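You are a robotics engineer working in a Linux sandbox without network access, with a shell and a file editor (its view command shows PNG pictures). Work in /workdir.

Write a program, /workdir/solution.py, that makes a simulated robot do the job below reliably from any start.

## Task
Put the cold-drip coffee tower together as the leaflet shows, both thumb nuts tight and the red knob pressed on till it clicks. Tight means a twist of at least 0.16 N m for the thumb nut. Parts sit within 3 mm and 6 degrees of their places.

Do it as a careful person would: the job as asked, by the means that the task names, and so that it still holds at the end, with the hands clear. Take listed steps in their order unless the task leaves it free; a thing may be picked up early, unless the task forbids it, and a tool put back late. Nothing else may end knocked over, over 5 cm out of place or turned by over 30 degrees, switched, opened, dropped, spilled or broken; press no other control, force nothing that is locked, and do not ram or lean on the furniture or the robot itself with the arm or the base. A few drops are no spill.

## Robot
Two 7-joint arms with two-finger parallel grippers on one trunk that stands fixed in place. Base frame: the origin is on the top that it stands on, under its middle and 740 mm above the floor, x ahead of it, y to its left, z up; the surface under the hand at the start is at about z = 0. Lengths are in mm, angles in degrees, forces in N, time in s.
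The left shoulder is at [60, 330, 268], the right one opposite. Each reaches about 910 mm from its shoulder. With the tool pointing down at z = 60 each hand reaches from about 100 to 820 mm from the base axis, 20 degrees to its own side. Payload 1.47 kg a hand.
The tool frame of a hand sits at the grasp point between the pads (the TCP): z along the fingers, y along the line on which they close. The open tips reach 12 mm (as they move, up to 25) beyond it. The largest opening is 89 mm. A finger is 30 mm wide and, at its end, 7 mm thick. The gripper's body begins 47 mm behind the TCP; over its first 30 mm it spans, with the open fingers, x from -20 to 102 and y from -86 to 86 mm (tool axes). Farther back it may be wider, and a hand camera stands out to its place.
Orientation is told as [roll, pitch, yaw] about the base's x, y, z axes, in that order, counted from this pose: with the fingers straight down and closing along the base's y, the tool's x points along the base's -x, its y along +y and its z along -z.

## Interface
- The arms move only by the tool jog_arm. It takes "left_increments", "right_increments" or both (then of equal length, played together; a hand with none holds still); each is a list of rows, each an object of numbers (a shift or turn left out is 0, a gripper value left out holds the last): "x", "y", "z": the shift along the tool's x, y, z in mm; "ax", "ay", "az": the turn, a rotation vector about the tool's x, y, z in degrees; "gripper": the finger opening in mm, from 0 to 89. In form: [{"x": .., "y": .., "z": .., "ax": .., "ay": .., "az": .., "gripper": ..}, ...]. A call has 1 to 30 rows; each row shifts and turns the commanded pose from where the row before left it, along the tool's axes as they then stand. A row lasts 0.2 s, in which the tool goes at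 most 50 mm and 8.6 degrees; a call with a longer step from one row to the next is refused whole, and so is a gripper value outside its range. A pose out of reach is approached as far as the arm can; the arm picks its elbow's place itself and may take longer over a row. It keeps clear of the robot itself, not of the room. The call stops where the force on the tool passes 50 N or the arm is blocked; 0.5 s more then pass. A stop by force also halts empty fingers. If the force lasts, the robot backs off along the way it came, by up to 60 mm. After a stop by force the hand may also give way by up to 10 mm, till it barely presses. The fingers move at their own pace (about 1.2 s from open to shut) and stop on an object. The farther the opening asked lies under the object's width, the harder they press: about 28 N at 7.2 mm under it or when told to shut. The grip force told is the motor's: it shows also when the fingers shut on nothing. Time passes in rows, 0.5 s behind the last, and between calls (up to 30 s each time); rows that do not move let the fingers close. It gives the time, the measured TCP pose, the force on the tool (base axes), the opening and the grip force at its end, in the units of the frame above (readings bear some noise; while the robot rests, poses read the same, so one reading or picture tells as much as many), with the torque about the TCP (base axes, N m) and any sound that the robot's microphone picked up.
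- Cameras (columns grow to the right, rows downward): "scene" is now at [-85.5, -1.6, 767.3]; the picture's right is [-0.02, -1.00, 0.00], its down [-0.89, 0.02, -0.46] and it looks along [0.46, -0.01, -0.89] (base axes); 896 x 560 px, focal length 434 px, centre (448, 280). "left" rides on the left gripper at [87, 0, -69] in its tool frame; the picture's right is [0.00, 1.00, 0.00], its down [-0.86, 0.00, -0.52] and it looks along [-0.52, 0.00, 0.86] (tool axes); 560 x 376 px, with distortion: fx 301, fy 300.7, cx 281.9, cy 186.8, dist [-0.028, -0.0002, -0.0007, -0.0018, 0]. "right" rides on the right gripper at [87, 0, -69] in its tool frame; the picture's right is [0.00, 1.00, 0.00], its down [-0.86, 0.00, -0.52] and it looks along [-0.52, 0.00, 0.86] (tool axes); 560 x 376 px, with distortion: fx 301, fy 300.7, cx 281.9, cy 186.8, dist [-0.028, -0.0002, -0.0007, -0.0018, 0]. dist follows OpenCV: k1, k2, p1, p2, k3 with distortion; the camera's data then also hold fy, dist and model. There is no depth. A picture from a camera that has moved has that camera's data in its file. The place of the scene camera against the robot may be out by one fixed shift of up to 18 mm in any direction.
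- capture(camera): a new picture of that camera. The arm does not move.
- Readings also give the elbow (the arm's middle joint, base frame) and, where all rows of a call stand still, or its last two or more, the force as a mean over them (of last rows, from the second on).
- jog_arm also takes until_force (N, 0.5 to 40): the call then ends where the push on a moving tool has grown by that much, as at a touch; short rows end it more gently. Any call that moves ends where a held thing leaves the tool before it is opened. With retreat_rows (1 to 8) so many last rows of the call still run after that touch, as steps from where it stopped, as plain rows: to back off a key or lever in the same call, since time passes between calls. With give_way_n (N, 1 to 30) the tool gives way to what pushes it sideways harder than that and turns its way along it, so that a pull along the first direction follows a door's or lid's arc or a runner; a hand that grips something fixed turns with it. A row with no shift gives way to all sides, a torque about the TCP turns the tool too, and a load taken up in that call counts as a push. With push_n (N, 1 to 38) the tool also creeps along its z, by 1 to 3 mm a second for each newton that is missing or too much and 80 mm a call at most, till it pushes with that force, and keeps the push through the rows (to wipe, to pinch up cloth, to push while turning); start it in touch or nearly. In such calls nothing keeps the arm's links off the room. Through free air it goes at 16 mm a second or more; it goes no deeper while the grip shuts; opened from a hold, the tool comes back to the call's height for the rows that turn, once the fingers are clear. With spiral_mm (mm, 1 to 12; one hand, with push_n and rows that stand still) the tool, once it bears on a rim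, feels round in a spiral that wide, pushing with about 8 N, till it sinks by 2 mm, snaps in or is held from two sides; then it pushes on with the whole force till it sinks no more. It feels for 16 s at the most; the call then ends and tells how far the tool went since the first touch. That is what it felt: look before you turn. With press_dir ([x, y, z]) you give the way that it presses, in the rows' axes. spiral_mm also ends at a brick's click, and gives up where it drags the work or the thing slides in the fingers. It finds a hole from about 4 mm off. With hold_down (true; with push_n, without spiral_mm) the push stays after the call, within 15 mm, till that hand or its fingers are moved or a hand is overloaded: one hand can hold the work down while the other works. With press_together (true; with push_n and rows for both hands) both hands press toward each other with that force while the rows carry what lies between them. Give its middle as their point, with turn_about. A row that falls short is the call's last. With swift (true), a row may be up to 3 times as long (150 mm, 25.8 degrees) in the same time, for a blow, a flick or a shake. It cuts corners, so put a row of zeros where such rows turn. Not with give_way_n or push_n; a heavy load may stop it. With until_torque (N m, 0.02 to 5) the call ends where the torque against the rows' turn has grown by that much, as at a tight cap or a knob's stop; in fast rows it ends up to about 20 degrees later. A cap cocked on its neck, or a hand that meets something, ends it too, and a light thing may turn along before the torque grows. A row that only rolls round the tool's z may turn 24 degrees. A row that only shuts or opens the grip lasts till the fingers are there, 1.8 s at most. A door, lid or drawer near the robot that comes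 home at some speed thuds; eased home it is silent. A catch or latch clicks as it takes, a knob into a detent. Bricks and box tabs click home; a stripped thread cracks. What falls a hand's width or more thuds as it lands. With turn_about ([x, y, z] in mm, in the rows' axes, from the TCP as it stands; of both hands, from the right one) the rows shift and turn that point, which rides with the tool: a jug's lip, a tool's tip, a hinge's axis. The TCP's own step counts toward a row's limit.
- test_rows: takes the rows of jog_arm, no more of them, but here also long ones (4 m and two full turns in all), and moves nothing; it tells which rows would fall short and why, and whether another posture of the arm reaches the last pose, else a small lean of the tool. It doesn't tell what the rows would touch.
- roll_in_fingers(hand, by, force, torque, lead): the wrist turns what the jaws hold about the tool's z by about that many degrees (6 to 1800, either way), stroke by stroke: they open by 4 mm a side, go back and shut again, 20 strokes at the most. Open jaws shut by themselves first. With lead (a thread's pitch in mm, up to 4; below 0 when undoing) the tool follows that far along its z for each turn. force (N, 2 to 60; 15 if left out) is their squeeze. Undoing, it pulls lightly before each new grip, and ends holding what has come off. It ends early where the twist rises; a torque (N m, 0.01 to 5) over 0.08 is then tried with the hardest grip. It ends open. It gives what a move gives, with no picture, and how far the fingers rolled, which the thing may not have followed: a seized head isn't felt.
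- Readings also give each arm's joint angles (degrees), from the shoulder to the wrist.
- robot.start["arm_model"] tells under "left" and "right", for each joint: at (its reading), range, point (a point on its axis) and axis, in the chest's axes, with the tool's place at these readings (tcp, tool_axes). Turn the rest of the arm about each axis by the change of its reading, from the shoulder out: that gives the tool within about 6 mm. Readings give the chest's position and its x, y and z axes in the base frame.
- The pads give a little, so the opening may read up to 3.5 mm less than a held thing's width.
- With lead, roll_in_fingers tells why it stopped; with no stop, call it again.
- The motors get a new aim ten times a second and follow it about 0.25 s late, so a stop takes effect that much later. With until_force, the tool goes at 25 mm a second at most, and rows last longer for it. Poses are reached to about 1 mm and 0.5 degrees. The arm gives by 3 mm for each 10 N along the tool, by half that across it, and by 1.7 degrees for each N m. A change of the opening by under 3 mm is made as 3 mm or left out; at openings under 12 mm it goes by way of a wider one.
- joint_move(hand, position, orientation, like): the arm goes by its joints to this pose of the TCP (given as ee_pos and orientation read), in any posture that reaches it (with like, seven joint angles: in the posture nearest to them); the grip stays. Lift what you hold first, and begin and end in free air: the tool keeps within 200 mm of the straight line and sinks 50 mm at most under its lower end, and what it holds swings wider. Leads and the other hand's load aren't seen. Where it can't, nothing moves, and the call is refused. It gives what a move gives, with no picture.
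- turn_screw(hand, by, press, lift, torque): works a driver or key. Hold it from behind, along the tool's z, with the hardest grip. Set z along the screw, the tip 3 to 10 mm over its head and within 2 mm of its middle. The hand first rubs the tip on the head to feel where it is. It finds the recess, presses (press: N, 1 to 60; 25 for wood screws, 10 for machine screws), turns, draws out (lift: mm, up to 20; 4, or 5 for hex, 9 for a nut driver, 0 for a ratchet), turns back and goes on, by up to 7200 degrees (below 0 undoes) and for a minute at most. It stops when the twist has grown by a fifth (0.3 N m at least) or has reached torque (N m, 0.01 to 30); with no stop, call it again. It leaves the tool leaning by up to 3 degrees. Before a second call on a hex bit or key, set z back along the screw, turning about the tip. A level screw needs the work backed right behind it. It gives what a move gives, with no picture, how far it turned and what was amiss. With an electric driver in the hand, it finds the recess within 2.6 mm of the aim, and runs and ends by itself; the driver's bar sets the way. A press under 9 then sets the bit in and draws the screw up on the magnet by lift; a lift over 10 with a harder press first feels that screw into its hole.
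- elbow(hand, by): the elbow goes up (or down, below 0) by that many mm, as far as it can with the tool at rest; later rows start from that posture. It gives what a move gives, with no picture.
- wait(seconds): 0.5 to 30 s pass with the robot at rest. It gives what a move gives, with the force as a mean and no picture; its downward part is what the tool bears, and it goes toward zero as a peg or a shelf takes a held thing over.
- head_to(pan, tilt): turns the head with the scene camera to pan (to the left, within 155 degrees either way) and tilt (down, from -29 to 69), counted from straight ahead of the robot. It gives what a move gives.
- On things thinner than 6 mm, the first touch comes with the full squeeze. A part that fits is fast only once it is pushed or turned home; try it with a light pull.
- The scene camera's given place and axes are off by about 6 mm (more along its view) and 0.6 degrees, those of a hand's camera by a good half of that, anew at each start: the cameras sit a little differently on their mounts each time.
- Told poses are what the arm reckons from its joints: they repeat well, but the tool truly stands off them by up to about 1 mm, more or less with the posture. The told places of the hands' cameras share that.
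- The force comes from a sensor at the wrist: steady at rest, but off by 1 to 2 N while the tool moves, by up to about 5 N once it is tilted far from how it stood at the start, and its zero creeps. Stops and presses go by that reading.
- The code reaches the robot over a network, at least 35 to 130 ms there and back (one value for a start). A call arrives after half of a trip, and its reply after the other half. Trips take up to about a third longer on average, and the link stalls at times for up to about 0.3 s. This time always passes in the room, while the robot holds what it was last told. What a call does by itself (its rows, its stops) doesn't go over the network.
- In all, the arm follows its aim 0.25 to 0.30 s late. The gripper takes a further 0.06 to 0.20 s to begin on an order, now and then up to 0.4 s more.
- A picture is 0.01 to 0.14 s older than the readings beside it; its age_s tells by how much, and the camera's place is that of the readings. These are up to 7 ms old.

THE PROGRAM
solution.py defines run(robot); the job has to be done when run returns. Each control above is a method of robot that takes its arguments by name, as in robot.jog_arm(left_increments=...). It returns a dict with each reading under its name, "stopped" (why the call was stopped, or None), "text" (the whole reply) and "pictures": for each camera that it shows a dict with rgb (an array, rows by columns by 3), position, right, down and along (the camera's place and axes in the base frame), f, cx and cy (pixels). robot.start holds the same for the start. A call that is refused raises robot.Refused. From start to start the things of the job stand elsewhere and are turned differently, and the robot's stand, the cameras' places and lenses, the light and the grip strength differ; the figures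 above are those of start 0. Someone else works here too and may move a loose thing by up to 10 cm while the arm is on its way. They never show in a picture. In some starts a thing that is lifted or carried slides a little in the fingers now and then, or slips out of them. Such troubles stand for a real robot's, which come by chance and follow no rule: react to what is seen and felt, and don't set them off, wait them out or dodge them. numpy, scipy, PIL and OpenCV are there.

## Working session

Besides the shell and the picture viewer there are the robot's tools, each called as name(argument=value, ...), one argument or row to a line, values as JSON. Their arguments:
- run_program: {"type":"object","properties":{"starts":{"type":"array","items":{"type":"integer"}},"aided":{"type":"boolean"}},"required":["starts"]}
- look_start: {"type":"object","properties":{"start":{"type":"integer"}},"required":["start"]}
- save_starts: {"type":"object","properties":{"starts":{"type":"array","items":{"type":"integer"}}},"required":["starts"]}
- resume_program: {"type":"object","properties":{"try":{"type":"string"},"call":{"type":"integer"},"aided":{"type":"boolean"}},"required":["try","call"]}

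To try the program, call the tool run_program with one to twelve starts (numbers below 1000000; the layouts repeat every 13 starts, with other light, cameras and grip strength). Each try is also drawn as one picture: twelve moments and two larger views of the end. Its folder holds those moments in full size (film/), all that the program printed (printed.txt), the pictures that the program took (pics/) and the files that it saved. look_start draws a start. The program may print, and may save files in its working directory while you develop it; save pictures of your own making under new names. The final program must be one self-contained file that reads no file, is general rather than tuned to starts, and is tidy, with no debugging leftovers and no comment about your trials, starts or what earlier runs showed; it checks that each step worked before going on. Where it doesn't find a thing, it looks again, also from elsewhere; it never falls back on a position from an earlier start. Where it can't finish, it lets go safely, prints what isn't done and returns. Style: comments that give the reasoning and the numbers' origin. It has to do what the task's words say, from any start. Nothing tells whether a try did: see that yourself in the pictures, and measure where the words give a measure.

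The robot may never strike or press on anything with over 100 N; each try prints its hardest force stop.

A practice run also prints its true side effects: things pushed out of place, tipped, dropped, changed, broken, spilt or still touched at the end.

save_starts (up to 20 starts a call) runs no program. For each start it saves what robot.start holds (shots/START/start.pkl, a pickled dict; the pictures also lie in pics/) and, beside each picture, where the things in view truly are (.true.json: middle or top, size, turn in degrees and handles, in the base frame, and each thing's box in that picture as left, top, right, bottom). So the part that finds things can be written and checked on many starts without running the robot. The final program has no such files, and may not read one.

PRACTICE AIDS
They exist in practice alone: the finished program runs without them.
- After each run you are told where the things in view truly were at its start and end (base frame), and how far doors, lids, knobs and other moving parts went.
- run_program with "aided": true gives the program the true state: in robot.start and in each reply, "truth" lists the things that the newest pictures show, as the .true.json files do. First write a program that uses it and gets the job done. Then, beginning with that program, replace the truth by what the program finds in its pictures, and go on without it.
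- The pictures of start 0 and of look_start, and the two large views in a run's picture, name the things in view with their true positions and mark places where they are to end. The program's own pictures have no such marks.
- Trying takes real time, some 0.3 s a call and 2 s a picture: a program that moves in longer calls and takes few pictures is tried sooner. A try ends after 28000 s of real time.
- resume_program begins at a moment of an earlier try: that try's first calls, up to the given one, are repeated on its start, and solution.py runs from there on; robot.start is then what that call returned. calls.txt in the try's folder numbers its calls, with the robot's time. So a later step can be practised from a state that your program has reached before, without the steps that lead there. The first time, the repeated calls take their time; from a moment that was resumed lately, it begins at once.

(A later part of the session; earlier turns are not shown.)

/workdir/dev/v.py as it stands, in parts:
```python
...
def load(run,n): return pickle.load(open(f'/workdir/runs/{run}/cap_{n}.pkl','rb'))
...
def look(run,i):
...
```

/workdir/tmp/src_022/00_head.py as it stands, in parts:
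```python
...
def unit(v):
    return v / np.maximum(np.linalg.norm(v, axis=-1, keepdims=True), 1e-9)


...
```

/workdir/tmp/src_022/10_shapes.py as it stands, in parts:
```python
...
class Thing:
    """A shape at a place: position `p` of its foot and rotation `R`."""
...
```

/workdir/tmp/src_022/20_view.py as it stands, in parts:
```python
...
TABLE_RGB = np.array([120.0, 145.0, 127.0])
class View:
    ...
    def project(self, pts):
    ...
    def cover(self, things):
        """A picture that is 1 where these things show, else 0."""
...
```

```bash
cd /workdir; cat src/80_build.py src/90_job.py; cat dev/hook.py
```

```text
# ---------------------------------------------------------------- building

NUT_DOWN = 206.0  # mm; the foot of a nut that bears on the beech shelf
STROKE = 138.0  # degrees that the wrist turns to either side of its middle


class Builder(Handler):
    """Sets held parts into the tower, tightens the nuts and presses the knob on."""

    def find_tower(self, view, but=()):
        """Looks where the base is. If that view shows too little of it, the scene camera is asked."""
        base, others = self.base.moved(self.base.p), self.things(self.base) + list(but)
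        found, = fit([(base, (3, 3, 0.3, 0.1, 0.1, 1))], [view], others, reaches=(6, 4, 3, 2, 2))
        note("tower", found, base.p, base.yaw)
        if found > 0.3:
            self.move_tower(base)
        elif fit([(base, (3, 3, 0.3, 0.1, 0.1, 1))], [self.overview()], others, reaches=(3, 2, 2))[0] < 0.3:
            raise Trouble("the tower doesn't show where it was")

    def measure(self, step, arm, close=True):
        """Looks where the tower and the held part are, in one and the same
        picture, so that the errors of arm and camera fall out."""
        view = self.look(arm)
        self.find_in_hand(arm, view)
        part = arm.held.carried_by(*arm.pose)
        self.find_tower(view, [part])
        onto = next(t for t in self.tower if t.kind == step.onto)
        if onto is not self.base and close:
            # The fit starts on the tower's axis each time, so that one which went astray isn't built on.
            onto.p[:2] = self.base.p[:2]
            before = onto.p
            spread = (1.5, 1.5, 0.2, 0.1, 0.1, 0 if onto.is_round else 0.3)
            seen, = fit([(onto, spread)], [view], self.things(onto) + [part], reaches=(7, 5, 3, 2, 2))
            note("onto", seen, onto.p - before)
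            if seen < 0.25 and onto is self.tower[-1]:
                raise Trouble(f"the {onto.kind} has been knocked out of place")

    def line_up(self, arm, goal, above):
        """Brings the held part's foot to `above` mm over the goal, within half a millimetre.

        The motors take no step under 1 mm or half a degree, so the hand backs off
        by more than that and comes again, which lands anew to about 0.25 mm."""
        for attempt in range(6):
            part = arm.held.carried_by(*arm.pose)
            miss = goal.p + above * UP - part.p
            twist = 0.0 if part.is_round else wrap(goal.yaw - part.yaw, 180)
            if length(miss[:2]) + POST_X * abs(np.radians(twist)) / 2 < 0.4 + 0.05 * attempt and abs(miss[2]) < 1.5:
                break
            gain = 1.0 if attempt == 0 else 0.6
            p, R = arm.aim[0] + gain * miss, turn_z(gain * twist) @ arm.aim[1]
            arm.move([(p + (2.5, 2.5, 4), turn_z(0 if part.is_round else 1.5) @ R), (p, R)], rest=2)
        note("  line", attempt, miss, twist)

    def aim_at_seat(self, step, arm, camera, above, aside=0.0):
        """Measures anew and lines the held part up over its seat, `aside` mm toward the camera."""
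        self.measure(step, arm)
        goal = self.seat_of(step)
        goal.p += aside * heading(camera)
        p, R = self.pose_for(arm, goal, camera)
        arm.move([(p + above * UP, R)], rest=2)
        self.line_up(arm, goal, above)

    def ease_in(self, step, arm):
        """Pushes the held part down while the hand gives way to the chamfers, and gives how far it is over its seat."""
        arm.press(10, rows=20, give_way_n=1)
        note("eased", arm.held.carried_by(*arm.pose).p[2] - step.seat, arm.pose[0], arm.reading("force"))
        return arm.held.carried_by(*arm.pose).p[2] - step.seat

    def lower(self, step, arm, force):
        """Lowers the held part till it bears with that force, and gives how far it is still over its seat."""
        return self.sink(arm, step.seat - (arm.pose[1] @ arm.held.p)[2], force)

    def insert(self, step, arm, camera):
        """Lowers the held part into its seat. Where it stands on a rim, the hand gives way
        to the chamfers, then feels round for the hole, then lifts it and looks again."""
        # A shelf rubs on both posts, and its chamfers have to shove the arm aside.
        force, above, before = 7 if arm.held.is_round else 12, step.entry + 4, np.inf
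        for attempt in range(4):
            self.aim_at_seat(step, arm, camera, above)
            left = self.lower(step, arm, force)
            # Giving way lets the wrist turn too, which would jam a shelf on its posts.
            if left > 2 and arm.held.is_round:
                left = self.ease_in(step, arm)
            if left > 2:
                self.find_in_hand(arm, self.look(arm))
                left = self.lower(step, arm, force)
            if left > max(2, min(8, step.entry - 3)):
                arm.press(7, spiral_mm=3 + attempt)
                left = self.lower(step, arm, force)
            # Well inside, or no deeper on the third try: it may be home and have slid in the fingers.
            if left < 2 or left < 8 and (left < step.entry - 8 or attempt > 1 and abs(left - before) < 1):
                return
            above, before = min(left + 6, step.entry + 4), left
            arm.shift(7 * UP)
        raise Trouble(f"the {step.kind} doesn't go into its seat")

    def slip_on(self, step, arm, camera):
        """Lowers a nut or the knob over its pin. A push on its rim would tip it in the fingers, so it
        is lifted and tried a little farther or nearer, which is what the camera judges least well."""
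        for attempt, aside in enumerate((0, -1.2, 1.2, 0, -2.4, 2.4)):
            self.aim_at_seat(step, arm, camera, step.entry + 4, aside)
            left = self.lower(step, arm, 5)
            # A nut that stands under the post's flat top is on the chamfer, and will slide in.
            if step.kind == "nut" and left > 2.8 and (left < step.entry - 0.8 or attempt > 2):
                left = self.ease_in(step, arm)
            if abs(left) < 2.8:
                return
            arm.shift((step.entry + 10 - left) * UP, step=10)
        raise Trouble(f"the {step.kind} doesn't go over its pin")

    def sits_right(self, part, step):
        """Whether a part is down in its seat and upright, within the 3 mm and 6 degrees that
        are asked. The seat then holds it sideways better than the camera can tell."""
        off = part.p - self.seat_of(step).p
        # A nut may be anywhere down its thread, which also sets it straight.
        lowest, lean = (NUT_DOWN - step.seat, 15) if step.kind == "nut" else (0, 4.5)
        return length(off[:2]) < 4.5 and lowest - 3 < off[2] < 2.4 and part.lean < lean

    def place(self, step, arm):
        """Brings the held part into the tower, lets go, and looks whether it sits right."""
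        seat = self.seat_of(step)
        grasp = self.side_for_seat(seat, arm.grasp)
        note("place", grasp[2:], grasp.score)
        if not np.isfinite(grasp.score):
            raise Trouble(f"the hand has no room to bring the {step.kind} in")
        high = self.over_tower(seat)
        p, R = self.pose_for(arm, seat, grasp.camera)
        self.travel(arm, p + high * UP, R)
        self.measure(step, arm, close=False)
        p, R = self.pose_for(arm, self.seat_of(step), grasp.camera)
        arm.go([(p + high * UP, R)])
        try:
            # A touch on the way down is left to the insertion, which lifts and looks again.
            arm.move([(p + (step.entry + 10) * UP, R)], step=5, touch=TOUCH)
            (self.slip_on if step.kind in BLIND else self.insert)(step, arm, grasp.camera)
            part = arm.let_go(grasp.opening)
            part.p[2] = seat.p[2]
            self.tower.append(part)
            # From 30 mm higher the part is in the middle of the picture.
            arm.shift(30 * UP, step=15)
            view = self.look(arm)
        finally:
            if not arm.held:
                arm.grip(grasp.opening)
            arm.move([(flat(arm.aim[0]) + (p[2] + high + 10) * UP, arm.aim[1])], step=15)
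        self.find_tower(view)
        found = fit_near(part, (1.5, 1.5, 1, 1, 1, 0 if part.is_round else 1), [view], self.things(part))
        note("check", found, self.base.local(part.p), part.lean)
        if found < 0.35 or not self.sits_right(part, step):
            raise Trouble(f"the {step.kind} doesn't seem to sit right")

    def arms_for(self, spot):
        """The arm that is out already first, else the one that reaches the spot with more ease."""
        return sorted(self.arms, key=lambda arm: (arm.is_parked, abs(length(flat(spot) - arm.shoulder) - 430)))

    def pull_up(self, arm, width):
        """Turns a nut that is down against the shelf, and tells whether the wrist felt 0.18 N m:
        the 0.16 that are asked and the reading's noise. The pads slip at about 0.25 N m,
        so turning on over two more of the nut's twelve corners can't strip the thread."""
        arm.order("wait", seconds=0.5)
        zero = arm.reading("wrist_torque")[2]
        arm.grip(width - 10)
        # Shutting on the corners twists the wrist by itself, and the stop counts from there.
        twist = arm.reading("wrist_torque")[2] - zero
        felt = arm.roll(150, step=5.2, torque=float(np.clip(0.18 - twist, 0.05, 0.4)))
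        note("pull", twist, felt, arm.polar(*arm.pose)[2], arm.reading("force"), arm.reading("wrist_torque")[2] - zero)
        arm.roll(65, step=5)
        note("pulled", arm.reading("force"), arm.reading("wrist_torque")[2] - zero)
        return felt

    def tighten(self, step):
        """Runs a nut down in strokes of the wrist, and pulls it up past the torque that is asked."""
        nut = self.tower[-1]
        # The fingertips stay 5 mm over the shelf, and have the knurl at any height of the nut.
        p = flat(self.seat_of(step).p) + (NUT_DOWN + 5 + tip_reach(step.width)) * UP
        for arm in self.arms_for(p):
            turns = [tool_axes(bearing(p - arm.shoulder) + twist) for twist in np.linspace(STROKE, -STROKE, 12)]
            if self.way_gap(arm, [(p, R) for R in turns], hand_points(step.width + 10), self.tower) > 3:
                break
        else:
            raise Trouble("no hand has room to turn the nut")
        R = turns[0]
        arm.grip(step.width + 10)
        self.travel(arm, p + 30 * UP, R)
        self.find_tower(self.look(arm))
        p[:2] = self.seat_of(step).p[:2]
        arm.go([(p + 30 * UP, R)])
        try:
            arm.go([(p + 4 * UP, R)], step=5, touch=TOUCH)
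            down = False
            # The nut goes down in six turns, or eight strokes.
            for stroke in range(16):
                arm.move([(p + (2, 2, 4), R), (p, R)], rest=2)
                if not down:
                    arm.grip(step.width - 10)
                    if arm.opening < step.width - 3.5:
                        raise Trouble("the nut isn't on its post")
                    # The thread's lead is 1 mm a turn; running free, the nut takes under 0.05 N m.
                    down = arm.roll(2 * STROKE, sink=2 * STROKE / 360, torque=0.1)
                    note("stroke", stroke, down, arm.polar(*arm.pose)[2], arm.pose[0] - p, arm.reading("force"), arm.reading("wrist_torque"))
                elif self.pull_up(arm, step.width):
                    break
                arm.grip(step.width + 10)
                arm.roll(arm.polar(*arm.pose)[2] - STROKE)
            else:
                raise Trouble("the nut doesn't come tight")
        finally:
            arm.grip(step.width + 10)
            arm.shift(30 * UP, step=10)
        view, nut.p = self.look(arm), flat(p) + NUT_DOWN * UP
        found, raised = (fit([(t, (1, 1, 0.5, 0.5, 0.5, 0))], [view], self.things(nut), reaches=(4, 3, 2, 2))[0]
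                         for t in (nut, nut.moved(nut.p + 5 * UP)))
        note("nut", found, raised, self.base.local(nut.p))
        # One that stopped early may be cross-threaded, or was part of the way down already.
        if stroke < 6 and found <= raised:
            raise Trouble("the nut isn't down on the shelf")

    def press_on(self):
        """Presses on the knob with the shut fingers, harder and harder, till it clicks."""
        knob = self.tower[-1]
        top = knob.p + (knob.height + tip_reach(0)) * UP
        for arm, twist in itertools.product(self.arms_for(top), (0, 45, -45, 90, -90)):
            R = tool_axes(bearing(top - arm.shoulder) + twist)
            if self.way_gap(arm, [(top + 5 * UP, R)], hand_points(0), [knob]) > 8:
                break
        else:
            raise Trouble("no hand has room over the knob")
        self.travel(arm, top + 30 * UP, R)
        arm.grip(0)
        try:
            for force in (18, 28, 38, None):
                arm.move([(top + 5 * UP, R)], step=5)
                arm.move([(top - 8 * UP, R)], step=1.5, touch=TOUCH)
                if force:
                    # Under load the arm drifts sideways; giving way spares the tower that.
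                    arm.press(force, rows=12, give_way_n=3)
                else:
                    # Push fits take up to 45 N, more than can be asked for: this ends at the robot's own 50 N.
                    arm.shift(-32 * UP, step=1.2)
                note("press", force, arm.pose[0] - top, arm.reading("force"), self.link.sounds)
                if "snap" in self.link.sounds:
                    return
        finally:
            arm.move([(top + 40 * UP, R)], step=15)
        raise Trouble("the knob doesn't click")


# ---------------------------------------------------------------- the whole job

class Job(Builder):
    """Follows the leaflet step by step, and takes stock anew whenever something goes wrong."""

    def __init__(self, robot):
        super().__init__(robot)
        self.done = 0  # steps that are finished
        self.at_tower = False  # whether the work in hand may have disturbed the tower

    def round_about(self, spot):
        """Slanting views of a spot from all round, as far as the hands get there."""
        views = []
        for (distance, tilt), arm in itertools.product(((260, -15), (340, -15), (300, 10)), self.arms_for(spot)):
            turns = [tool_axes(bearing(spot - arm.shoulder) + twist, tilt) for twist in (-130, -45, 45, 130)]
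            arm.grip(89)
            views += self.look_from(arm, [(spot - R @ (arm.camera[0] + distance * arm.camera[1][2]), R) for R in turns])
            if len(views) >= 4:
                break
        return views[:5]

    def examine(self, kind, spot):
        """Looks for a fallen part round a spot, and enters it in the stock if it is there."""
        step = STEPS[min(len(self.tower), len(STEPS)) - 1]
        seats = [self.seat_of(step)] if step.kind == kind and length(flat(spot - self.base.p)) < 150 else []
        for _ in range(2):
            views = self.round_about(spot)
            if len(views) < 2:
                return False
            score, part = locate(kind, views, self.things(), spot, [seat.moved(seat.p) for seat in seats])
            note("located", kind, spot, len(views), score, part.middle, part.lean)
            # Far from the spot it was only at the edge of the views.
            if score < 0.3 or length(part.middle - spot) < 70:
                break
            spot = part.middle
        if score < 0.45:
            return False
        if not part.is_round and part.lean > 90:
            part = flipped(part)
        if seats and self.sits_right(part, step):
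            self.tower.append(part)
        elif part.lean < 6 and part.p[2] < 3:
            self.loose.append(Thing(kind, flat(part.p), bearing(righting(part.R[:, 2]) @ part.R[:, 0])))
        else:
            self.loose.append(part)
        return True

    def find_fallen(self, kind, last):
        """Looks under where a part was last, then wherever on the table its colour shows."""
        if last:
            top = max(t.p[2] + t.height for t in self.tower[1:] or [Thing(kind, (0, 0, 0))])
            near = length(flat(last.middle - self.base.p)) < 110
            if near:
                self.unseen = [Thing("air", self.base.p, solids=[Solid("glass", 0, top + last.height, 40)])]
            found = self.examine(kind, flat(self.base.p) + top * UP if near else flat(last.middle) + 20 * UP)
            self.unseen = []
            if found:
                return True
        views = [view for more in self.rounds() for view in more]
        space = Space(kind, views, self.things(), (-100, -700, -3), (950, 700, 80), 6.0)
        # Off the table and round the arms' white flanges there is nothing to be had.
        flanges = np.min([thing.distance(space.grid) for thing in self.fixed[1:]], axis=0)
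        space.colour[(depth_in(self.table, space.grid) < 0) | (flanges < 35)] = -1
        spots = []
        for part in space.poses(30):
            if all(length(part.middle - spot) > 100 for spot in spots):
                spots.append(part.middle)
        return any(self.examine(kind, spot) for spot in spots[:3])

    def find_base(self):
        """Makes sure of the tower's place; it may have been pushed."""
        for arm in self.arms:
            self.park(arm)
        scene, base = self.overview(), self.base.moved(self.base.p)
        if fit([off_by(base, 3, 1)], [scene], self.things(self.base), reaches=(3, 2, 2))[0] < 0.4:
            base = Map([scene], base.p[:2], 220).best("base", self.fixed)[1]
            base.R = turn_z(self.base.yaw + wrap(base.yaw - self.base.yaw, 180))
            if fit([off_by(base, 8, 4)], [scene], self.fixed)[0] > 0.4:
                self.move_tower(base)

    def take_stock(self, troubles):
        """Frees the hands, and looks again at all that the trouble may have changed."""
        for arm in self.arms:
            if arm.held:
                self.put_down(arm)
        slipped = [arm.lost for arm in self.arms if arm.lost]
        for arm in self.arms:
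            arm.lost = None
        if slipped:
            self.fallen.update({part.kind: part for part in slipped})
            return
        self.find_base()
        top = self.tower[-1]
        is_fast = top is self.base or top.kind == "nut" and self.done == len(self.tower) - 1
        if self.at_tower and not is_fast:
            self.tower.pop()
            if not self.examine(top.kind, top.middle):
                self.fallen[top.kind] = top
            self.done = min(self.done, len(self.tower) - 1)
        # A part that has failed twice may not stand as it seems to.
        if self.wanted in self.loose and (troubles > 1 or not self.wanted.stands):
            self.loose.remove(self.wanted)
            self.fallen[self.wanted.kind] = self.wanted
        known = {thing.kind: thing for thing in self.loose}
        self.survey()
        for kind in self.missing(step.kind for step in STEPS):
            self.fallen.setdefault(kind, known.get(kind))

    def advance(self, step):
        """Does the next thing toward a step, and tells whether the step is finished."""
        self.at_tower = False
        for kind, last in list(self.fallen.items()):
            self.find_fallen(kind, last)
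            del self.fallen[kind]
        if len(self.tower) - 1 == self.done:
            self.link.sounds.clear()
            arm = self.fetch(step)
            if not arm:
                return False
            self.at_tower = True
            self.place(step, arm)
        self.at_tower = True
        if step.kind == "nut":
            self.tighten(step)
        if step.kind == "knob" and "snap" not in self.link.sounds:
            self.press_on()
        return True

    def prepare(self):
        """Gets its bearings, afresh if that fails. Tells whether it has them."""
        for _ in range(3):
            try:
                self.get_bearings()
                return True
            except Trouble as trouble:
                note("TROUBLE", trouble)
                print(f"Looking round: {trouble}.")
        return False

    def build(self):
        """Goes through the steps; it gives up on one after six troubles or twelve grasps."""
        troubles, troubled = collections.Counter(), False
        while self.done < len(STEPS) and troubles[self.done] < 6 and sum(self.tried.values()) < 12:
            note("STEP", self.done, troubles[self.done])
            try:
                if troubled:
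                    self.take_stock(troubles[self.done])
                    troubled = False
                if self.advance(STEPS[self.done]):
                    self.done += 1
                    self.tried.clear()
            except Trouble as trouble:
                note("TROUBLE", trouble, self.link.sounds)
                print(f"At the {STEPS[self.done].kind}: {trouble}.")
                troubles[self.done] += 1
                troubled = True

    def stand_clear(self):
        """Sets down what a hand still holds, if need be right under it, and parks both hands."""
        for arm in sorted(self.arms, key=lambda arm: arm.is_parked):
            with contextlib.suppress(Trouble):
                if arm.held:
                    self.put_down(arm)
            with contextlib.suppress(Trouble):
                if arm.held:
                    arm.shift(-arm.pose[0][2] * UP, step=5, touch=TOUCH)
                    arm.let_go(arm.grasp.width + 12)
                    arm.shift(60 * UP, step=15)
            try:
                self.park(arm)
            except Trouble as trouble:
                print(f"Not parked: {trouble}.")


def run(robot):
    job = Job(robot)
    if job.prepare():
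        job.build()
    job.stand_clear()
    left = [step.kind for step in STEPS[job.done:]]
    print(f"Not done: {', '.join(left)}." if left else "The tower is built, both nuts are tight and the knob has clicked.")


# ======== dev hooks
import sys, pickle, traceback, time, copy, base64
np.set_printoptions(precision=2, suppress=True, linewidth=200)
NAMES={'tower base':'base','glass carafe':'carafe','drip funnel':'funnel','walnut shelf':'walnut','grounds cylinder':'cylinder','stemmed filter':'filter','spreader dish':'dish','beech shelf':'beech','water tank':'tank','drip valve':'valve','tank lid':'lid','thumb nut':'nut','valve knob':'knob','draining holder':'holder','leaflet':'leaflet'}
JOB=[]; LOG=[]; LOOKS=[]; CALLS=[0]; START=[]; RESUME=None
pk=lambda ts:[(t.kind,t.p,t.R) for t in ts]
def save_state(name):
    j=JOB[0]
    pickle.dump(dict(start=START[0],now={k:v for k,v in j.link.now.items() if k not in('pictures','truth')},calls=CALLS[0],loose=pk(j.loose),tower=pk(j.tower),done=j.done,fallen={k:v and pk([v])[0] for k,v in j.fallen.items()},scene=j.scene_mount,table=j.table,room=j.room,
        arms=[dict(mount=a.mount,home=a.home,aim=a.aim,lost=pk([a.lost])[0] if a.lost else None,held=pk([a.held])[0] if a.held else None,grasp=a.grasp._replace(arm=None)._asdict() if a.grasp else None) for a in j.arms]),open(f'state_{name}_call{CALLS[0]}.pkl','wb'))
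def load_state(s,robot):
    class F: start=s['start']
    j=Job(F); j.link.robot=robot; j.link.now.update(s['now']); T=lambda x:Thing(x[0],x[1],R=x[2]) if x else None
    j.loose,j.tower=[T(x) for x in s['loose']],[T(x) for x in s['tower']]; j.done,j.scene_mount,j.table,j.room=s['done'],s['scene'],s['table'],s['room']
    for a,d in zip(j.arms,s['arms']):
        a.mount,a.aim,a.lost,a.held=d['mount'],d['aim'],T(d['lost']),T(d['held']); a.set_home(d['home'])
        a.grasp=Grasp(**{k:d['grasp'].get(k,0) for k in Grasp._fields})._replace(arm=a) if d['grasp'] else None
    j.fallen={k:T(v) for k,v in s.get('fallen',{}).items()}; j.fallen.update({a.lost.kind:a.lost for a in j.arms if a.lost})
    for a in j.arms: a.lost=None
    CALLS[0]=s['calls']; START[:]=[s['start']]
    return j
def note(*a):
    j=JOB[0]
    if a[0]=='STEP': save_state('%02d'%a[1]+('t%d'%a[2] if a[2] else ''))
    LOG[0].write('%.0f #%d '%(j.link.now['t'],len(LOOKS)-1)+' '.join(('%.2f'%x if isinstance(x,float) else str(np.array(x,float)) if isinstance(x,tuple) else str(x)) for x in a).replace('\n',' | ')+'\n'); LOG[0].flush()
_call=Link.__call__
def _logged(self,control,**kw):
    r=_call(self,control,**kw); CALLS[0]+=1
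    LOG[1].write('%s %s -> %s\n'%(control,{k:(len(v) if k.endswith('increments') else v) for k,v in kw.items()},r.get('text','').replace('\n',' | ')[:2000]))
    if control=='capture':
        j=JOB[0]; c=kw['camera']; pic=dict(r['pictures'][c]); name='look_%03d'%len(LOOKS); LOOKS.append(name)
        cv2.imwrite(name+'.png',pic.pop('rgb')[:,:,::-1])
        arm=[a for a in j.arms if a.side==c]
        pickle.dump(dict(pic=pic,camera=c,state={k:v for k,v in self.now.items() if k not in('pictures','truth')},truth=r.get('truth'),loose=pk(j.loose),tower=pk(j.tower),scene=j.scene_mount.copy(),
            mount=arm[0].mount.copy() if arm else None,cam=arm[0].camera if arm else None,held=pk([arm[0].held])[0] if arm and arm[0].held else None),open(name+'.pkl','wb'))
    return r
Link.__call__=_logged
_init=Job.__init__
def _i(self,robot):
    JOB.append(self); s=dict(robot.start); s.pop('truth',None)
    s['pictures']={c:{k:v for k,v in p.items() if k!='rgb'} for c,p in s['pictures'].items()}; START.append(s)
    _init(self,robot)
Job.__init__=_i
_run=run
def main(robot):
    if RESUME: j=load_state(pickle.loads(base64.b64decode(RESUME)),robot); j.build(); j.stand_clear(); print('done',j.done)
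    else: _run(robot)
def run(robot):
    LOG.extend([open('log.txt','w'),open('wire.txt','w')]); t0=time.process_time()
    try: main(robot)
    except Exception:
        LOG[0].write(traceback.format_exc()); print(traceback.format_exc()[-300:])
    note('END cpu',time.process_time()-t0)
    for f in LOG: f.close()
```

```bash
cd /workdir; cat dev/lg.sh; cat dev/v.py; cat dev/st.py; cat dev/show.py; ls runs | tail -20; sh dev/lg.sh 022_start225 | cut -c1-200 | head -150
```

```text
#!/bin/sh
# lg.sh RUN [FROM [TO]]: the log without the bulk
grep -v -E '^[0-9]+ #[0-9]+ (found|refined|  pose|  line|stroke|tower|in hand|onto|valve|calibrated|scene) ' /workdir/runs/$1*/log.txt | awk -v a=${2:-0} -v b=${3:-99999} '$1>=a && $1<=b' | tr -s ' ' | cut -c1-${W:-150}
import glob,pickle,time,sys
for _f in sorted(glob.glob('/workdir/src/*.py')): exec(compile(open(_f).read(),_f,'exec'))
np.set_printoptions(precision=2,suppress=True,linewidth=170)
NAMES={'tower base':'base','glass carafe':'carafe','drip funnel':'funnel','walnut shelf':'walnut','grounds cylinder':'cylinder','stemmed filter':'filter','spreader dish':'dish','beech shelf':'beech','water tank':'tank','drip valve':'valve','tank lid':'lid','thumb nut':'nut','valve knob':'knob','draining holder':'holder','leaflet':'leaflet'}
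def truth_things(tr): return [Thing(NAMES[t['name']],[t['centre'][0],t['centre'][1],t['foot_top_z'][0]],t['yaw']) for t in tr if t['name'] in NAMES]
def load(run,n): return pickle.load(open(f'/workdir/runs/{run}/cap_{n}.pkl','rb'))
def rpy2R(o): return Rotation.from_euler('xyz',o,degrees=True).as_matrix()@DOWN
def hview(d,h):
    s=d['state']; return View(d['pictures'][h],[fingers(s[h+'_ee_pos'],rpy2R(s[h+'_orientation']),s[h+'_grip_width'])])
def overlay(view,things,S=3,box=None,reach=2):
    im=cv2.resize(view.rgb[:,:,::-1],None,fx=S,fy=S,interpolation=cv2.INTER_CUBIC)
    for t in things:
        pts,n,o,_=model_edges(t,view,[x for x in things if x is not t])
        for p in view.project(t.world(pts)): 
            x,y=((p+.5)*S-.5).round().astype(int); im[y:y+1+(S>3),x:x+1+(S>3)]=(255,0,255)
    if box is not None: im=im[box[1]*S:box[3]*S,box[0]*S:box[2]*S]
    return im

def shape_rows(builders,theta):
    """d(edge offset)/d(theta) for the last fit; builders: kind -> f(theta dict) -> solids"""
    out=[]
    for view,thing,pts,owner,away,own,colours in LAST:
        J=np.zeros((len(pts),len(theta)))
        f=builders.get(thing.kind)
        for j,name in enumerate(theta):
            if name.startswith('bias_'): J[:,j]=colours==name[5:]; continue
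            if f is None: continue
            A=f(theta,thing); B=f({**theta,name:theta[name]+1},thing); D=np.zeros_like(pts)
            for i,(a,b) in enumerate(zip(A,B)):
                m=owner==i
                if not m.any(): continue
                p=pts[m]; n=away[m]; sh=np.clip((p[:,2]-a.z0)/(a.z1-a.z0),0,1)
                d=n*((b.r0-a.r0)*(1-sh)+(b.r1-a.r1)*sh+np.abs(n[:,:2])@(b.half-a.half))[:,None]
                for (x,r),(x2,r2) in zip(a.holes,b.holes):
                    hm=np.abs(np.linalg.norm(p[:,:2]+n[:,:2]*r-a.at-(x,0),axis=1))<.05
                    d[hm]=-n[hm]*(r2-r)+(x2-x,0,0)
                d[:,2]+=(b.z0-a.z0)*(1-sh)+(b.z1-a.z1)*sh; d[:,:2]+=b.at-a.at
                D[m]=d
            J[:,j]=np.einsum('ij,ij->i',own,D)
        out.append(J)
    return np.vstack(out)
def schur(J,cut=1.5):
    rows,e,w,_,spread,total=fit.last
    w=w*np.clip(1-(e/cut)**2,0,1)**2; A=rows*spread/1.5; J=J/1.5; e=e/1.5
    pr=np.divide(total,spread,out=np.zeros_like(total),where=spread>0)
    H=np.linalg.inv(A.T@(A*w[:,None])+np.eye(len(spread))); C=J.T@(A*w[:,None])
    return J.T@(J*w[:,None])-C@H@C.T, J.T@(w*e)-C@H@(A.T@(w*e)-pr)

import re,os
def note(*a): pass
class L: pass
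def look(run,i):
    o=L(); d=pickle.load(open(f'/workdir/runs/{run}/look_{i:03d}.pkl','rb')); o.d=d; h=o.side=d['camera']; s=d['state']
    pic=dict(d['pic'],rgb=np.ascontiguousarray(cv2.imread(f'/workdir/runs/{run}/look_{i:03d}.png')[:,:,::-1]))
    o.tower=[Thing(k,p,R=R) for k,p,R in d['tower']]; o.loose=[Thing(k,p,R=R) for k,p,R in d['loose']]; o.held=None
    if h=='scene': o.view=View(pic); return o
    p,R=o.pose=np.array(s[h+'_ee_pos']),rpy2R(s[h+'_orientation']); r,dn,al=d['cam'][1]@R.T
    o.view=View(dict(pic,position=p+R@d['cam'][0],right=r,down=dn,along=al),[fingers(p,R,s[h+'_grip_width'])]); o.view.correct(d['mount']); o.mount=d['mount']
    if d['held']: k,hp,hR=d['held']; o.held=Thing(k,hp,R=hR).carried_by(p,R)
    return o
def events(run):
    out=[]; kind=None
    for l in open(f'/workdir/runs/{run}/log.txt'):
        m=re.match(r'\d+ #(\d+) (\w+) (\w*)',l)
        if not m: continue
        if m[2]=='plan': kind=m[3]
        out.append((int(m[1]),m[2],kind,l))
    return out
"""load a saved state offline"""
exec(open('/workdir/dev/v.py').read())
_n=note
src=open('/workdir/dev/hook.py').read(); exec(src[:src.index('def note(')])
def state(pattern):
    return load_state(pickle.load(open(sorted(glob.glob('/workdir/runs/'+pattern))[-1],'rb')),None)
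"""show.py RUN:i[:x0,y0,x1,y1] ... -> tmp/a.png (overlay of held/tower)"""
import sys; exec(open('/workdir/dev/v.py').read())
ims=[]; S=int(os.environ.get('S',2)); per=int(os.environ.get('N',3))
for a in sys.argv[1:]:
    run,i,*b=a.split(':'); run=glob.glob(f'/workdir/runs/{run}*')[0].split('/')[-1] if not os.path.isdir('/workdir/runs/'+run) else run
    o=look(run,int(i)); box=[int(x) for x in b[0].split(',')] if b else None
    ts=([o.held] if o.held else [])+([] if os.environ.get('H') else o.tower+[t for t in o.loose if t.kind!='leaflet'])
    im=overlay(o.view,[] if os.environ.get('RAW') else ts,S,box).copy(); cv2.putText(im,f'{run[-6:]}:{i}',(3,14),0,.5,(0,255,255),1); ims.append(im)
h=max(i.shape[0] for i in ims); w=max(i.shape[1] for i in ims)
ims=[cv2.copyMakeBorder(i,0,h-i.shape[0],0,w-i.shape[1],0) for i in ims]; per=min(per,len(ims))
ims+=[np.zeros_like(ims[0])]*(-len(ims)%per)
cv2.imwrite('/workdir/tmp/a.png',np.vstack([np.hstack(ims[k:k+per]) for k in range(0,len(ims),per)]))
020_start196
020_start199
020_start201
020_start202
020_start205
020_start206
021_start203
021_start204
021_start207
021_start209
021_start218
021_start219
022_start221
022_start223
022_start224
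022_start225
022_start226
022_start227
022_start228
022_start235
207 #31 STEP 0 0
207 #31 plan carafe left [ 0. 0. 45. 20. 65.] 9.17 True
215 #33 hover 0.65 [297.84 415.95 -0.07] 0.00
229 #33 TROUBLE the fingers didn't close on the carafe []
229 #33 STEP 0 1
268 #41 plan carafe left [-15. 0. 45. 20. 65.] 8.83 False
284 #43 hover 0.63 [228.92 391.45 0.1 ] 0.00
296 #44 held 0.52 [12.77 0.14 73.93] -14.71 44.40
302 #44 rest [ 370. -300. 0.] [-14.71 0. 45. 30. 65. ] 7.55 -14.71
326 #45 down True -0.22 [ 375.6 -296.9 74.5] [-0.2 0.1 1.3]
327 #45 put down [ 369.91 -300.06 -0.21] 0.14
330 #45 STEP 0 1
330 #45 plan carafe right [ 0. 0. 45. 10. 65.] 9.41 True
344 #47 hover 0.61 [ 370.39 -299.65 -0.14] -150.13
357 #48 held 0.54 [-0.57 0.01 76.11] 0.22 44.40
364 #48 place [ 0. 0. 45. 30. 57.] 2.92
401 #52 down True 6.97 [208.2 81.8 99.1] [ 0.3 -0.6 0.9]
405 #52 eased 6.88 [209.6 82.4 99. ] [0.6 0.1 9. ]
413 #53 down True 6.78 [209.8 82.4 98.8] [-0.1 -1. 0.5]
432 #53 down True 6.28 [209.6 80.1 98.3] [ 0.1 -1.4 0.9]
447 #55 down True 6.67 [207.7 81.8 98.3] [ 0. -1.1 0.7]
452 #55 eased 6.47 [208.9 81.6 98.1] [0.3 1.5 8. ]
459 #56 down True 6.70 [209.4 81.6 98.1] [-0.4 -1.1 1.1]
478 #56 down True 6.70 [209.8 81.9 98.1] [ 0.7 -0.7 0.6]
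491 #58 down True 7.01 [207.2 81. 98.3] [ 0.8 -0.6 0.7]
496 #58 eased 6.82 [207.9 81. 98.1] [-0.8 -1.2 10.4]
503 #59 down True 6.78 [208. 80.1 98. ] [-0.5 -0.2 0.9]
521 #59 down True 6.47 [213.7 82.8 97.7] [-0.7 -0.2 0.9]
530 #61 check 0.34 [-8.12 -5.32 17.23] 2.13
530 #61 TROUBLE the carafe doesn't seem to sit right []
530 #61 STEP 0 2
596 #68 located carafe [216.98 86.13 48.21] 5 0.5397803 [217.01 86.13 52.89] 10.87
656 #75 plan carafe right [-15. 0. 45. 200. 65.] 4.95 False
694 #78 held 0.55 [11.99 -0.61 76.48] -14.40 44.40
704 #78 rest [ 370. -300. 0.] [-14.4 0. 45. 10. 65. ] 9.44 -14.40
726 #79 down True -0.12 [ 377.8 -298.2 77.2] [-0.1 0.1 0.4]
728 #79 put down [ 370.16 -298.8 0.18] 0.68
731 #79 STEP 0 2
731 #79 plan carafe right [ 0. 0. 45. 10. 65.] 9.41 True
735 #81 hover 0.59 [ 371.28 -299.23 -0.09] -169.82
748 #82 held 0.56 [-0.67 0.09 75.53] 0.40 44.40
756 #82 place [ 0. 0. 45. 30. 57.] 2.92
791 #86 down True 7.11 [207.9 81.5 98.7] [ 0. -0.9 1. ]
796 #86 eased 6.61 [209.4 82.5 98.2] [ 1.3 -0.6 9.1]
803 #87 down True 6.46 [210.5 82.5 97.9] [-0.5 -0.5 0.8]
822 #87 down True 5.76 [214.7 84. 97.2] [-0.6 -0.2 0.5]
837 #89 down True 9.45 [206.8 79.7 98.4] [ 0.4 -0.5 0.2]
842 #89 eased 9.35 [209.7 81. 98.2] [ 1.8 -0.1 7.6]
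848 #90 down True 9.46 [209.7 80.2 98.2] [1.8 0.6 0.6]
863 #90 down True 9.61 [218.9 79.5 98.3] [-0.2 -0.1 1.3]
879 #92 down True 10.23 [207.1 80.6 99. ] [ 0. -0.9 0.6]
884 #92 eased 9.73 [208. 81.9 98.5] [0.3 0.5 7.8]
891 #93 down True 9.38 [207.9 80.6 98.1] [-0.8 0. 0.8]
910 #93 down True 9.58 [213.1 84.7 98.3] [-1.1 -1.2 2.2]
925 #95 down True 9.76 [206.8 79.3 98.5] [ 3.1 -1.2 0.5]
930 #95 eased 9.11 [209.5 80. 97.8] [-0.1 -1.3 10.8]
937 #96 down True 9.18 [210.1 79. 97.8] [ 1.6 -0.8 1.2]
955 #96 down True 8.95 [208.5 84.5 97.6] [ 2.8 -1. 2.1]
960 #96 TROUBLE the carafe doesn't go into its seat []
960 #96 STEP 0 3
960 #96 rest [ 370. -300. 0.] [ 8.97 0. 45. 10. 65. ] 9.39 8.97
976 #97 down True 2.02 [ 366.6 -300.8 74.8] [-0.6 -0.5 1.2]
978 #97 put down [ 370.12 -300.38 2.1 ] 0.25
1017 #105 plan carafe left [ 0. 0. 45. 300. 65.] 8.54 True
1035 #107 hover 0.59 [ 370.15 -299.19 -0.03] -169.99
1046 #108 held 0.55 [-0.39 -0.13 75.85] 0.20 44.40
1052 #108 place [ 0. 0. 45. 330. 57.] 3.30
1091 #112 down True 7.26 [200. 89.3 99.1] [-0.1 -0.7 -0.3]
1096 #112 eased 6.98 [200.8 89.5 98.8] [-0.9 -0.3 9.2]
1103 #113 down True 6.97 [200.8 89.2 98.7] [-0.1 -0.7 0.1]
1122 #113 down True 6.56 [202.1 91.6 98.3] [0.8 3. 2.6]
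1134 #115 down True 9.34 [197.6 90.9 97.9] [ 2. -1.9 0.5]
1138 #115 eased 9.10 [199.8 89.9 97.6] [-1. 2.2 10.8]
1146 #116 down True 9.03 [199.2 91.2 97.5] [ 0.5 -0.6 0.6]
1158 #116 down True 2.42 [204. 95.7 90.9] [ 0. -1. 0.5]
1169 #118 down True 9.37 [197.2 89.9 97.9] [0. 0.9 1. ]
1174 #118 eased 9.18 [197.8 89.4 97.7] [-1. -0.6 9. ]
1181 #119 down True 9.11 [196.8 90.5 97.6] [-2.1 3. 8.4]
1192 #119 down True 2.74 [201.5 88.8 91.2] [-0.3 -0.1 0.7]
1201 #120 check 0.29 [-3.22 1.3 15.75] 1.65
1201 #120 TROUBLE the carafe doesn't seem to sit right []
1201 #120 STEP 0 4
1268 #127 located carafe [192.99 83.69 46.74] 5 0.5625885 [203.14 88.79 48.37] 1.13
1330 #134 plan carafe right [ 0. 0. 45. 10. 65.] 0.84 True
1370 #136 TROUBLE the hand met something on its way to the carafe []
1370 #136 STEP 0 5
1474 #150 located carafe [190.7 84.92 62. ] 5 0.55894136 [203.23 88.69 48.65] 1.10
1474 #150 plan carafe right [ 0. 0. 45. 10. 65.] 0.70 True
1524 #152 TROUBLE the hand met something on its way to the carafe []
1532 #152 END cpu 719.23
```

```bash
cd /workdir; grep -E 'found|calibrated|scene|tower' runs/022_start225/log.txt | head -60 | cut -c1-160; sed -n '486,500p' runs/022_start225/wire.txt | cut -c1-330
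```

```text
15 #3 found leaflet 0.65 [615. -35.   0.] -82.00
15 #3 found base 0.41 [187.5  92.5   0. ] 80.00
54 #9 calibrated left [-2.37  0.96 -1.59 -0.17  0.2  -0.14  0.06] 0.75 [219.28  86.     0.  ] 174.48
89 #15 calibrated right [ 1.19  2.06  1.93 -0.06  0.03  0.07  0.12] 0.80 [219.88  85.56   0.  ] 174.42
89 #16 scene 0.31 [ 3.17  2.65  0.42 -0.84  0.77 -0.07  0.02]
128 #23 found tank 0.17 [215. -95.   0.] 0.00
128 #23 found walnut 0.90 [247.5 260.    0. ] 94.00
128 #23 found beech 0.83 [ 195.  -142.5    0. ] 8.00
128 #23 found holder 0.49 [ 332.5 -130.     0. ] 90.00
128 #23 found lid 0.88 [ 247.5 -237.5    0. ] 0.00
128 #23 found dish 0.69 [  40. -115.    0.] 0.00
128 #23 found funnel 0.88 [385.   87.5   0. ] 0.00
128 #23 found cylinder 0.80 [247.5 -27.5   0. ] 0.00
128 #23 found carafe 0.44 [297.5 415.    0. ] 0.00
128 #23 found filter 0.84 [405. 280.   0.] 0.00
128 #23 found knob 0.92 [160.  -22.5   0. ] 0.00
128 #23 found nut 0.86 [165.  252.5   0. ] 0.00
128 #23 found nut 0.78 [402.5 -70.    0. ] 0.00
207 #31 found tank 0.39 [ 227.5 -115.     0. ] 0.00
268 #41 found carafe 0.47 [230. 395.   0.] 0.00
374 #49 tower 0.14 [208.97  84.92  -0.01] 175.56
389 #51 tower 0.15 [207.73  82.42  -0.01] 175.08
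434 #54 tower 0.11 [206.55  79.92   0.1 ] 172.72
480 #57 tower 0.13 [206.74  79.99   0.09] 172.89
530 #60 tower 0.12 [208.18  82.94   0.  ] 174.65
765 #83 tower 0.25 [208.34  87.    -0.01] 175.55
780 #85 tower 0.14 [205.84  80.72   0.04] 173.49
824 #88 tower 0.10 [205.04  80.48   0.05] 173.31
865 #91 tower 0.10 [206.59  81.41   0.  ] 175.06
912 #94 tower 0.14 [207.94  83.18  -0.  ] 176.18
1059 #109 tower 0.19 [199.21  92.97   0.01] -179.57
1074 #111 tower 0.04 [198.58  87.78   0.01] -178.61
1124 #114 tower 0.07 [197.29  91.61   0.01] -179.91
1160 #117 tower 0.10 [197.24  90.89   0.01] -179.47
1201 #120 tower 0.67 [202.94  89.88   0.19] 177.16
capture {'camera': 'scene'} -> taken
jog_arm {'left_increments': 2} -> t: 1063.9 | left_ee_pos: [198.4, 89.2, 310.3] | left_orientation: [0.1, 0.3, 149.9] | left_force: [-0.3, -0.6, -0.7] | left_wrist_torque: [0.15, -0.04, -0.02] | left_grip_width: 43.9 | left_gripper_force: 23.5 | left_joint angles: [58.8, -40.3, 1.0, 137.9, 0.6, 82.0, 29.3] | left_elbow: [-17.8, 
jog_arm {'until_force': 4.0, 'left_increments': 30} -> t: 1070.5 | left_ee_pos: [198.5, 88.7, 162.8] | left_orientation: [0.1, 0.3, 149.9] | left_force: [0.0, -0.6, -0.8] | left_wrist_torque: [0.14, 0.0, -0.03] | left_grip_width: 43.9 | left_gripper_force: 22.9 | left_joint angles: [58.7, -35.2, 1.4, 159.4, 0.9, 55.5, 29.3] | le
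jog_arm {'until_force': 4.0, 'left_increments': 12} -> t: 1072.8 | left_ee_pos: [199.0, 88.8, 133.6] | left_orientation: [0.0, 0.3, 149.9] | left_force: [-0.3, -0.6, -0.8] | left_wrist_torque: [0.14, -0.04, -0.03] | left_grip_width: 43.9 | left_gripper_force: 23.0 | left_joint angles: [58.4, -31.6, 1.8, 162.3, 1.1, 49.0, 29.1] |
wait {'seconds': 0.5} -> t: 1073.9 | left_ee_pos: [199.1, 88.6, 133.9] | left_orientation: [0.1, 0.3, 149.9] | left_force: [-0.2, -0.7, -0.6] | left_mean force: [-0.22, -0.72, -0.74] | left_wrist_torque: [0.15, -0.02, -0.03] | left_grip_width: 43.9 | left_gripper_force: 23.6 | left_joint angles: [58.4, -31.6, 1.8, 162.3, 1.1, 49
capture {'camera': 'left'} -> taken
capture {'camera': 'scene'} -> taken
jog_arm {'left_increments': 3} -> t: 1081.0 | left_ee_pos: [199.2, 89.0, 113.6] | left_orientation: [0.0, -0.3, 149.9] | left_force: [-0.3, -0.9, -0.3] | left_mean force: [-14.12, 44.32, 115.03] | left_wrist_torque: [0.18, -0.04, -0.02] | left_grip_width: 43.9 | left_gripper_force: 23.6 | left_joint angles: [58.3, -28.1, 1.8, 16
jog_arm {'left_increments': 4} -> t: 1082.4 | left_ee_pos: [198.9, 86.5, 113.3] | left_orientation: [1.4, -0.1, 149.4] | left_force: [-8.2, 7.8, 25.1] | left_mean force: [-8.19, 7.88, 25.16] | left_wrist_torque: [-0.24, 0.49, -0.24] | left_grip_width: 43.9 | left_gripper_force: 23.0 | left_joint angles: [58.7, -28.2, 0.9, 164.1,
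jog_arm {'left_increments': 4} -> t: 1083.8 | left_ee_pos: [198.8, 86.2, 113.3] | left_orientation: [1.6, -0.1, 149.4] | left_force: [-14.4, 8.5, 39.9] | left_mean force: [-14.46, 8.47, 39.86] | left_wrist_torque: [-0.12, 0.61, -0.18] | left_grip_width: 43.9 | left_gripper_force: 23.5 | left_joint angles: [58.7, -28.3, 0.8, 164.
jog_arm {'left_increments': 4} -> t: 1084.9 | left_ee_pos: [200.2, 87.0, 114.0] | left_orientation: [0.7, 0.3, 149.4] | left_force: [-0.4, -0.9, 1.2] | left_wrist_torque: [0.15, 0.05, 0.0] | left_grip_width: 43.9 | left_gripper_force: 23.5 | left_joint angles: [58.2, -28.3, 1.8, 164.0, 1.9, 43.7, 27.8] | left_elbow: [9.9, 408.1,
jog_arm {'left_increments': 4} -> t: 1086.3 | left_ee_pos: [199.5, 89.2, 106.1] | left_orientation: [1.0, 0.2, 149.3] | left_force: [1.1, 1.2, -1.0] | left_mean force: [0.98, 0.64, -0.5] | left_wrist_torque: [-0.01, 0.08, -0.13] | left_grip_width: 43.9 | left_gripper_force: 23.1 | left_joint angles: [58.2, -27.6, 1.5, 165.1, 2.2
jog_arm {'left_increments': 4} -> t: 1087.8 | left_ee_pos: [198.8, 89.6, 105.1] | left_orientation: [0.9, 0.2, 149.4] | left_force: [1.1, 0.6, -0.5] | left_mean force: [0.92, 0.48, -0.41] | left_wrist_torque: [0.05, 0.09, -0.09] | left_grip_width: 43.9 | left_gripper_force: 23.0 | left_joint angles: [58.1, -27.6, 1.6, 165.3, 2.2
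jog_arm {'left_increments': 4} -> t: 1089.2 | left_ee_pos: [198.9, 89.5, 103.3] | left_orientation: [0.9, 0.1, 149.4] | left_force: [1.2, 0.3, 0.1] | left_mean force: [1.0, 0.18, 0.06] | left_wrist_torque: [0.07, 0.14, -0.07] | left_grip_width: 43.9 | left_gripper_force: 23.3 | left_joint angles: [58.1, -27.1, 1.6, 165.3, 2.3, 4
jog_arm {'until_force': 7, 'left_increments': 14} -> t: 1091.1 | left_ee_pos: [200.0, 89.3, 99.1] | left_orientation: [0.8, 0.3, 149.4] | left_force: [-0.1, -0.7, -0.3] | left_wrist_torque: [0.18, -0.02, -0.03] | left_grip_width: 43.9 | left_gripper_force: 23.5 | left_joint angles: [57.9, -26.2, 1.8, 165.5, 2.1, 40.1, 27.3] | le
```

```bash
cd /workdir; cat > tmp/t1.py <<'E'
exec(open('/workdir/dev/v.py').read())
o=look('022_start225',0); v=o.view
print([ (t['name'],t['centre'],t['yaw']) for t in o.d['truth'] if 'base' in t['name']])
ims=[v.rgb[:,:,::-1]]+[cv2.cvtColor(v.packed[c],cv2.COLOR_GRAY2BGR) for c in('black','table','white')]
m=v.cover([Thing('mast',(0,0,0))]); ims[0]=ims[0].copy(); ims[0][...,2][m>0]=150
ims=[cv2.resize(i[200:560,200:650],None,fx=1.6,fy=1.6) for i in ims]
cv2.imwrite('tmp/a.png',np.vstack([np.hstack(ims[:2]),np.hstack(ims[2:])]))
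px=v.project([220+55,86+35,22]); x,y=px.astype(int); print(px, v.rgb[y-2:y+3,x-2:x+3].mean((0,1)), TABLE_RGB/v.balance)
E
python3 tmp/t1.py
```

```text
[('tower base', [220.0, 86.0, 109.0], -6.0)]
[397.75 293.83] [58.76 60.36 60.6 ] [115.45 138.09 118.69]
```

View /workdir/tmp/a.png

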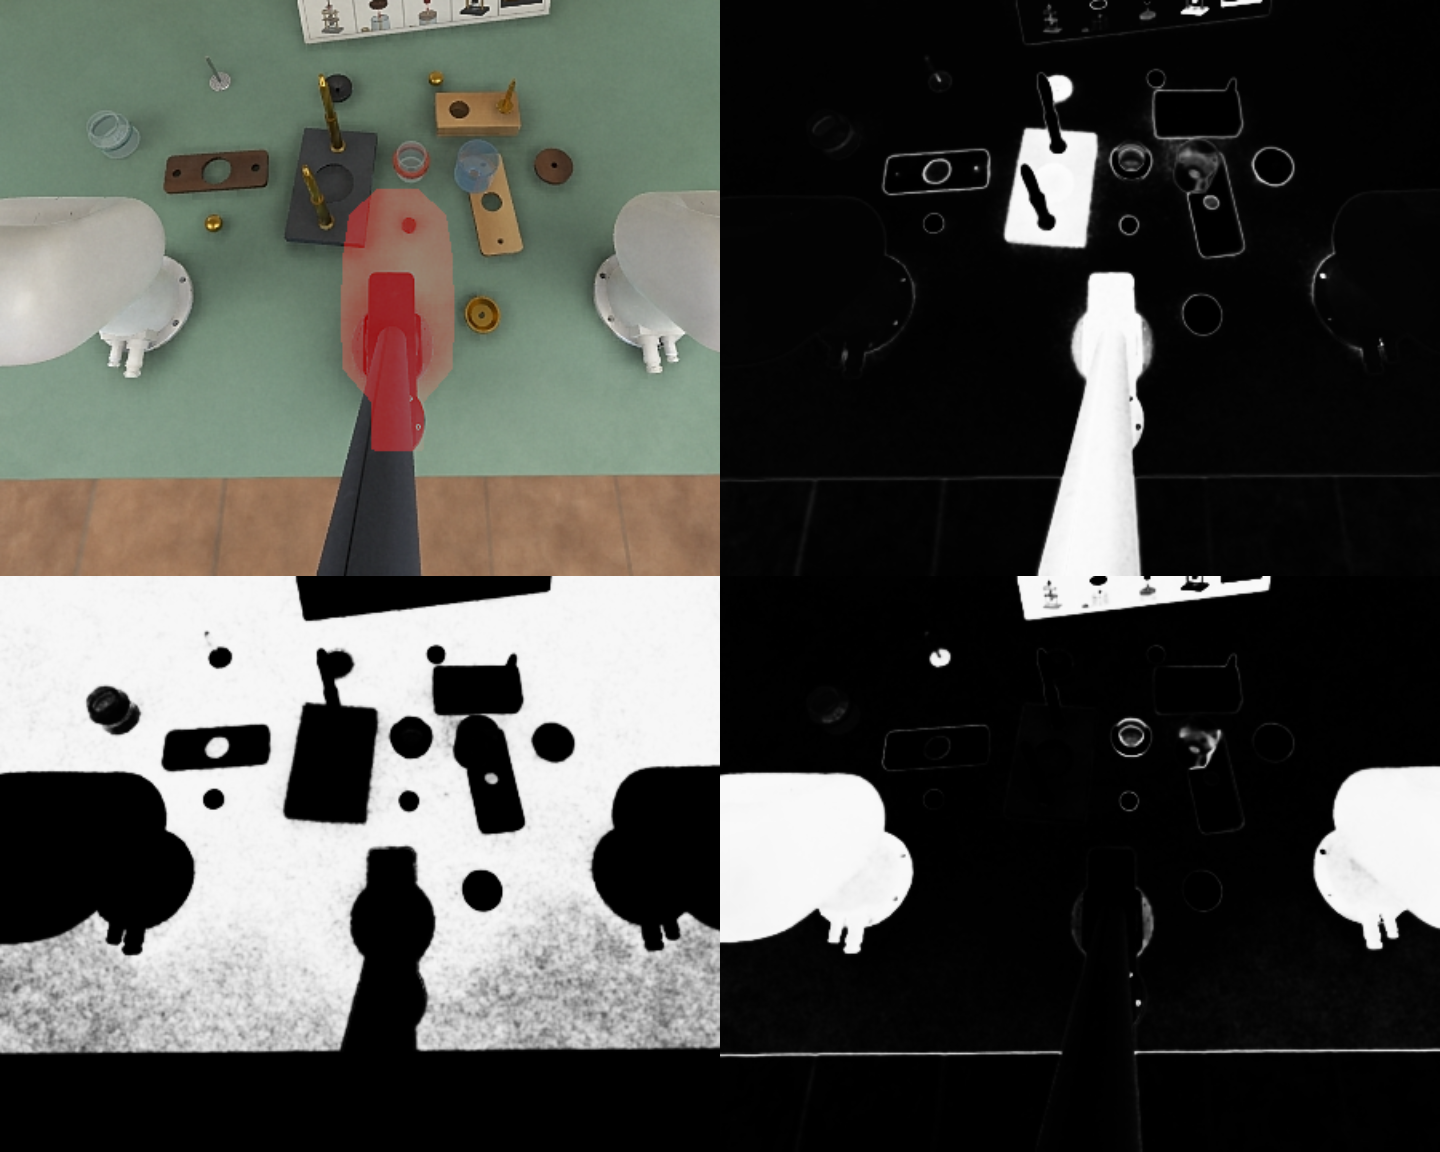

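```bash
cd /workdir; cat > tmp/t1.py <<'E'
exec(open('/workdir/dev/v.py').read())
mast=Thing('mast',(0,0,0)); c=[]
for run in ('022_start225','022_start224','022_start226','021_start203'):
  for f in sorted(glob.glob(f'runs/{run}/look_*.pkl')):
    d=pickle.load(open(f,'rb'))
    if d['camera']=='scene': continue
    pic=d['pic']; al=np.array(pic['along']); e=np.array(pic['position'])
    q=unit(np.array([-30,0,330])-e)@al
    c.append((q*1.0,run,int(f[-7:-4]),e))
c.sort(key=lambda x:-x[0]); ims=[]
for q,run,i,e in c[:40:10]:
    print(q,run,i,e); o=look(run,i); im=o.view.rgb[:,:,::-1].copy(); m=o.view.cover([mast]); cs,_=cv2.findContours(m.astype(np.uint8),cv2.RETR_LIST,cv2.CHAIN_APPROX_NONE); cv2.drawContours(im,cs,-1,(0,0,255),1); ims.append(im)
cv2.imwrite('tmp/a.png',np.vstack([np.hstack(ims[:2]),np.hstack(ims[2:])]))
print(look('022_start225',0).view.eye, look('022_start224',0).view.eye)
E
python3 tmp/t1.py
```

```text
0.8082800080107299 021_start203 113 [499.2 -74.9 401.2]
0.8040615778781561 021_start203 28 [262.5 573.5 610.9]
0.8029875146660179 022_start225 37 [ 262.3 -571.9  609.2]
0.7593448688127078 022_start224 137 [377.7 329.1 610.5]
[-84.4   0.  768.2] [-84.4   0.  768.3]
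```

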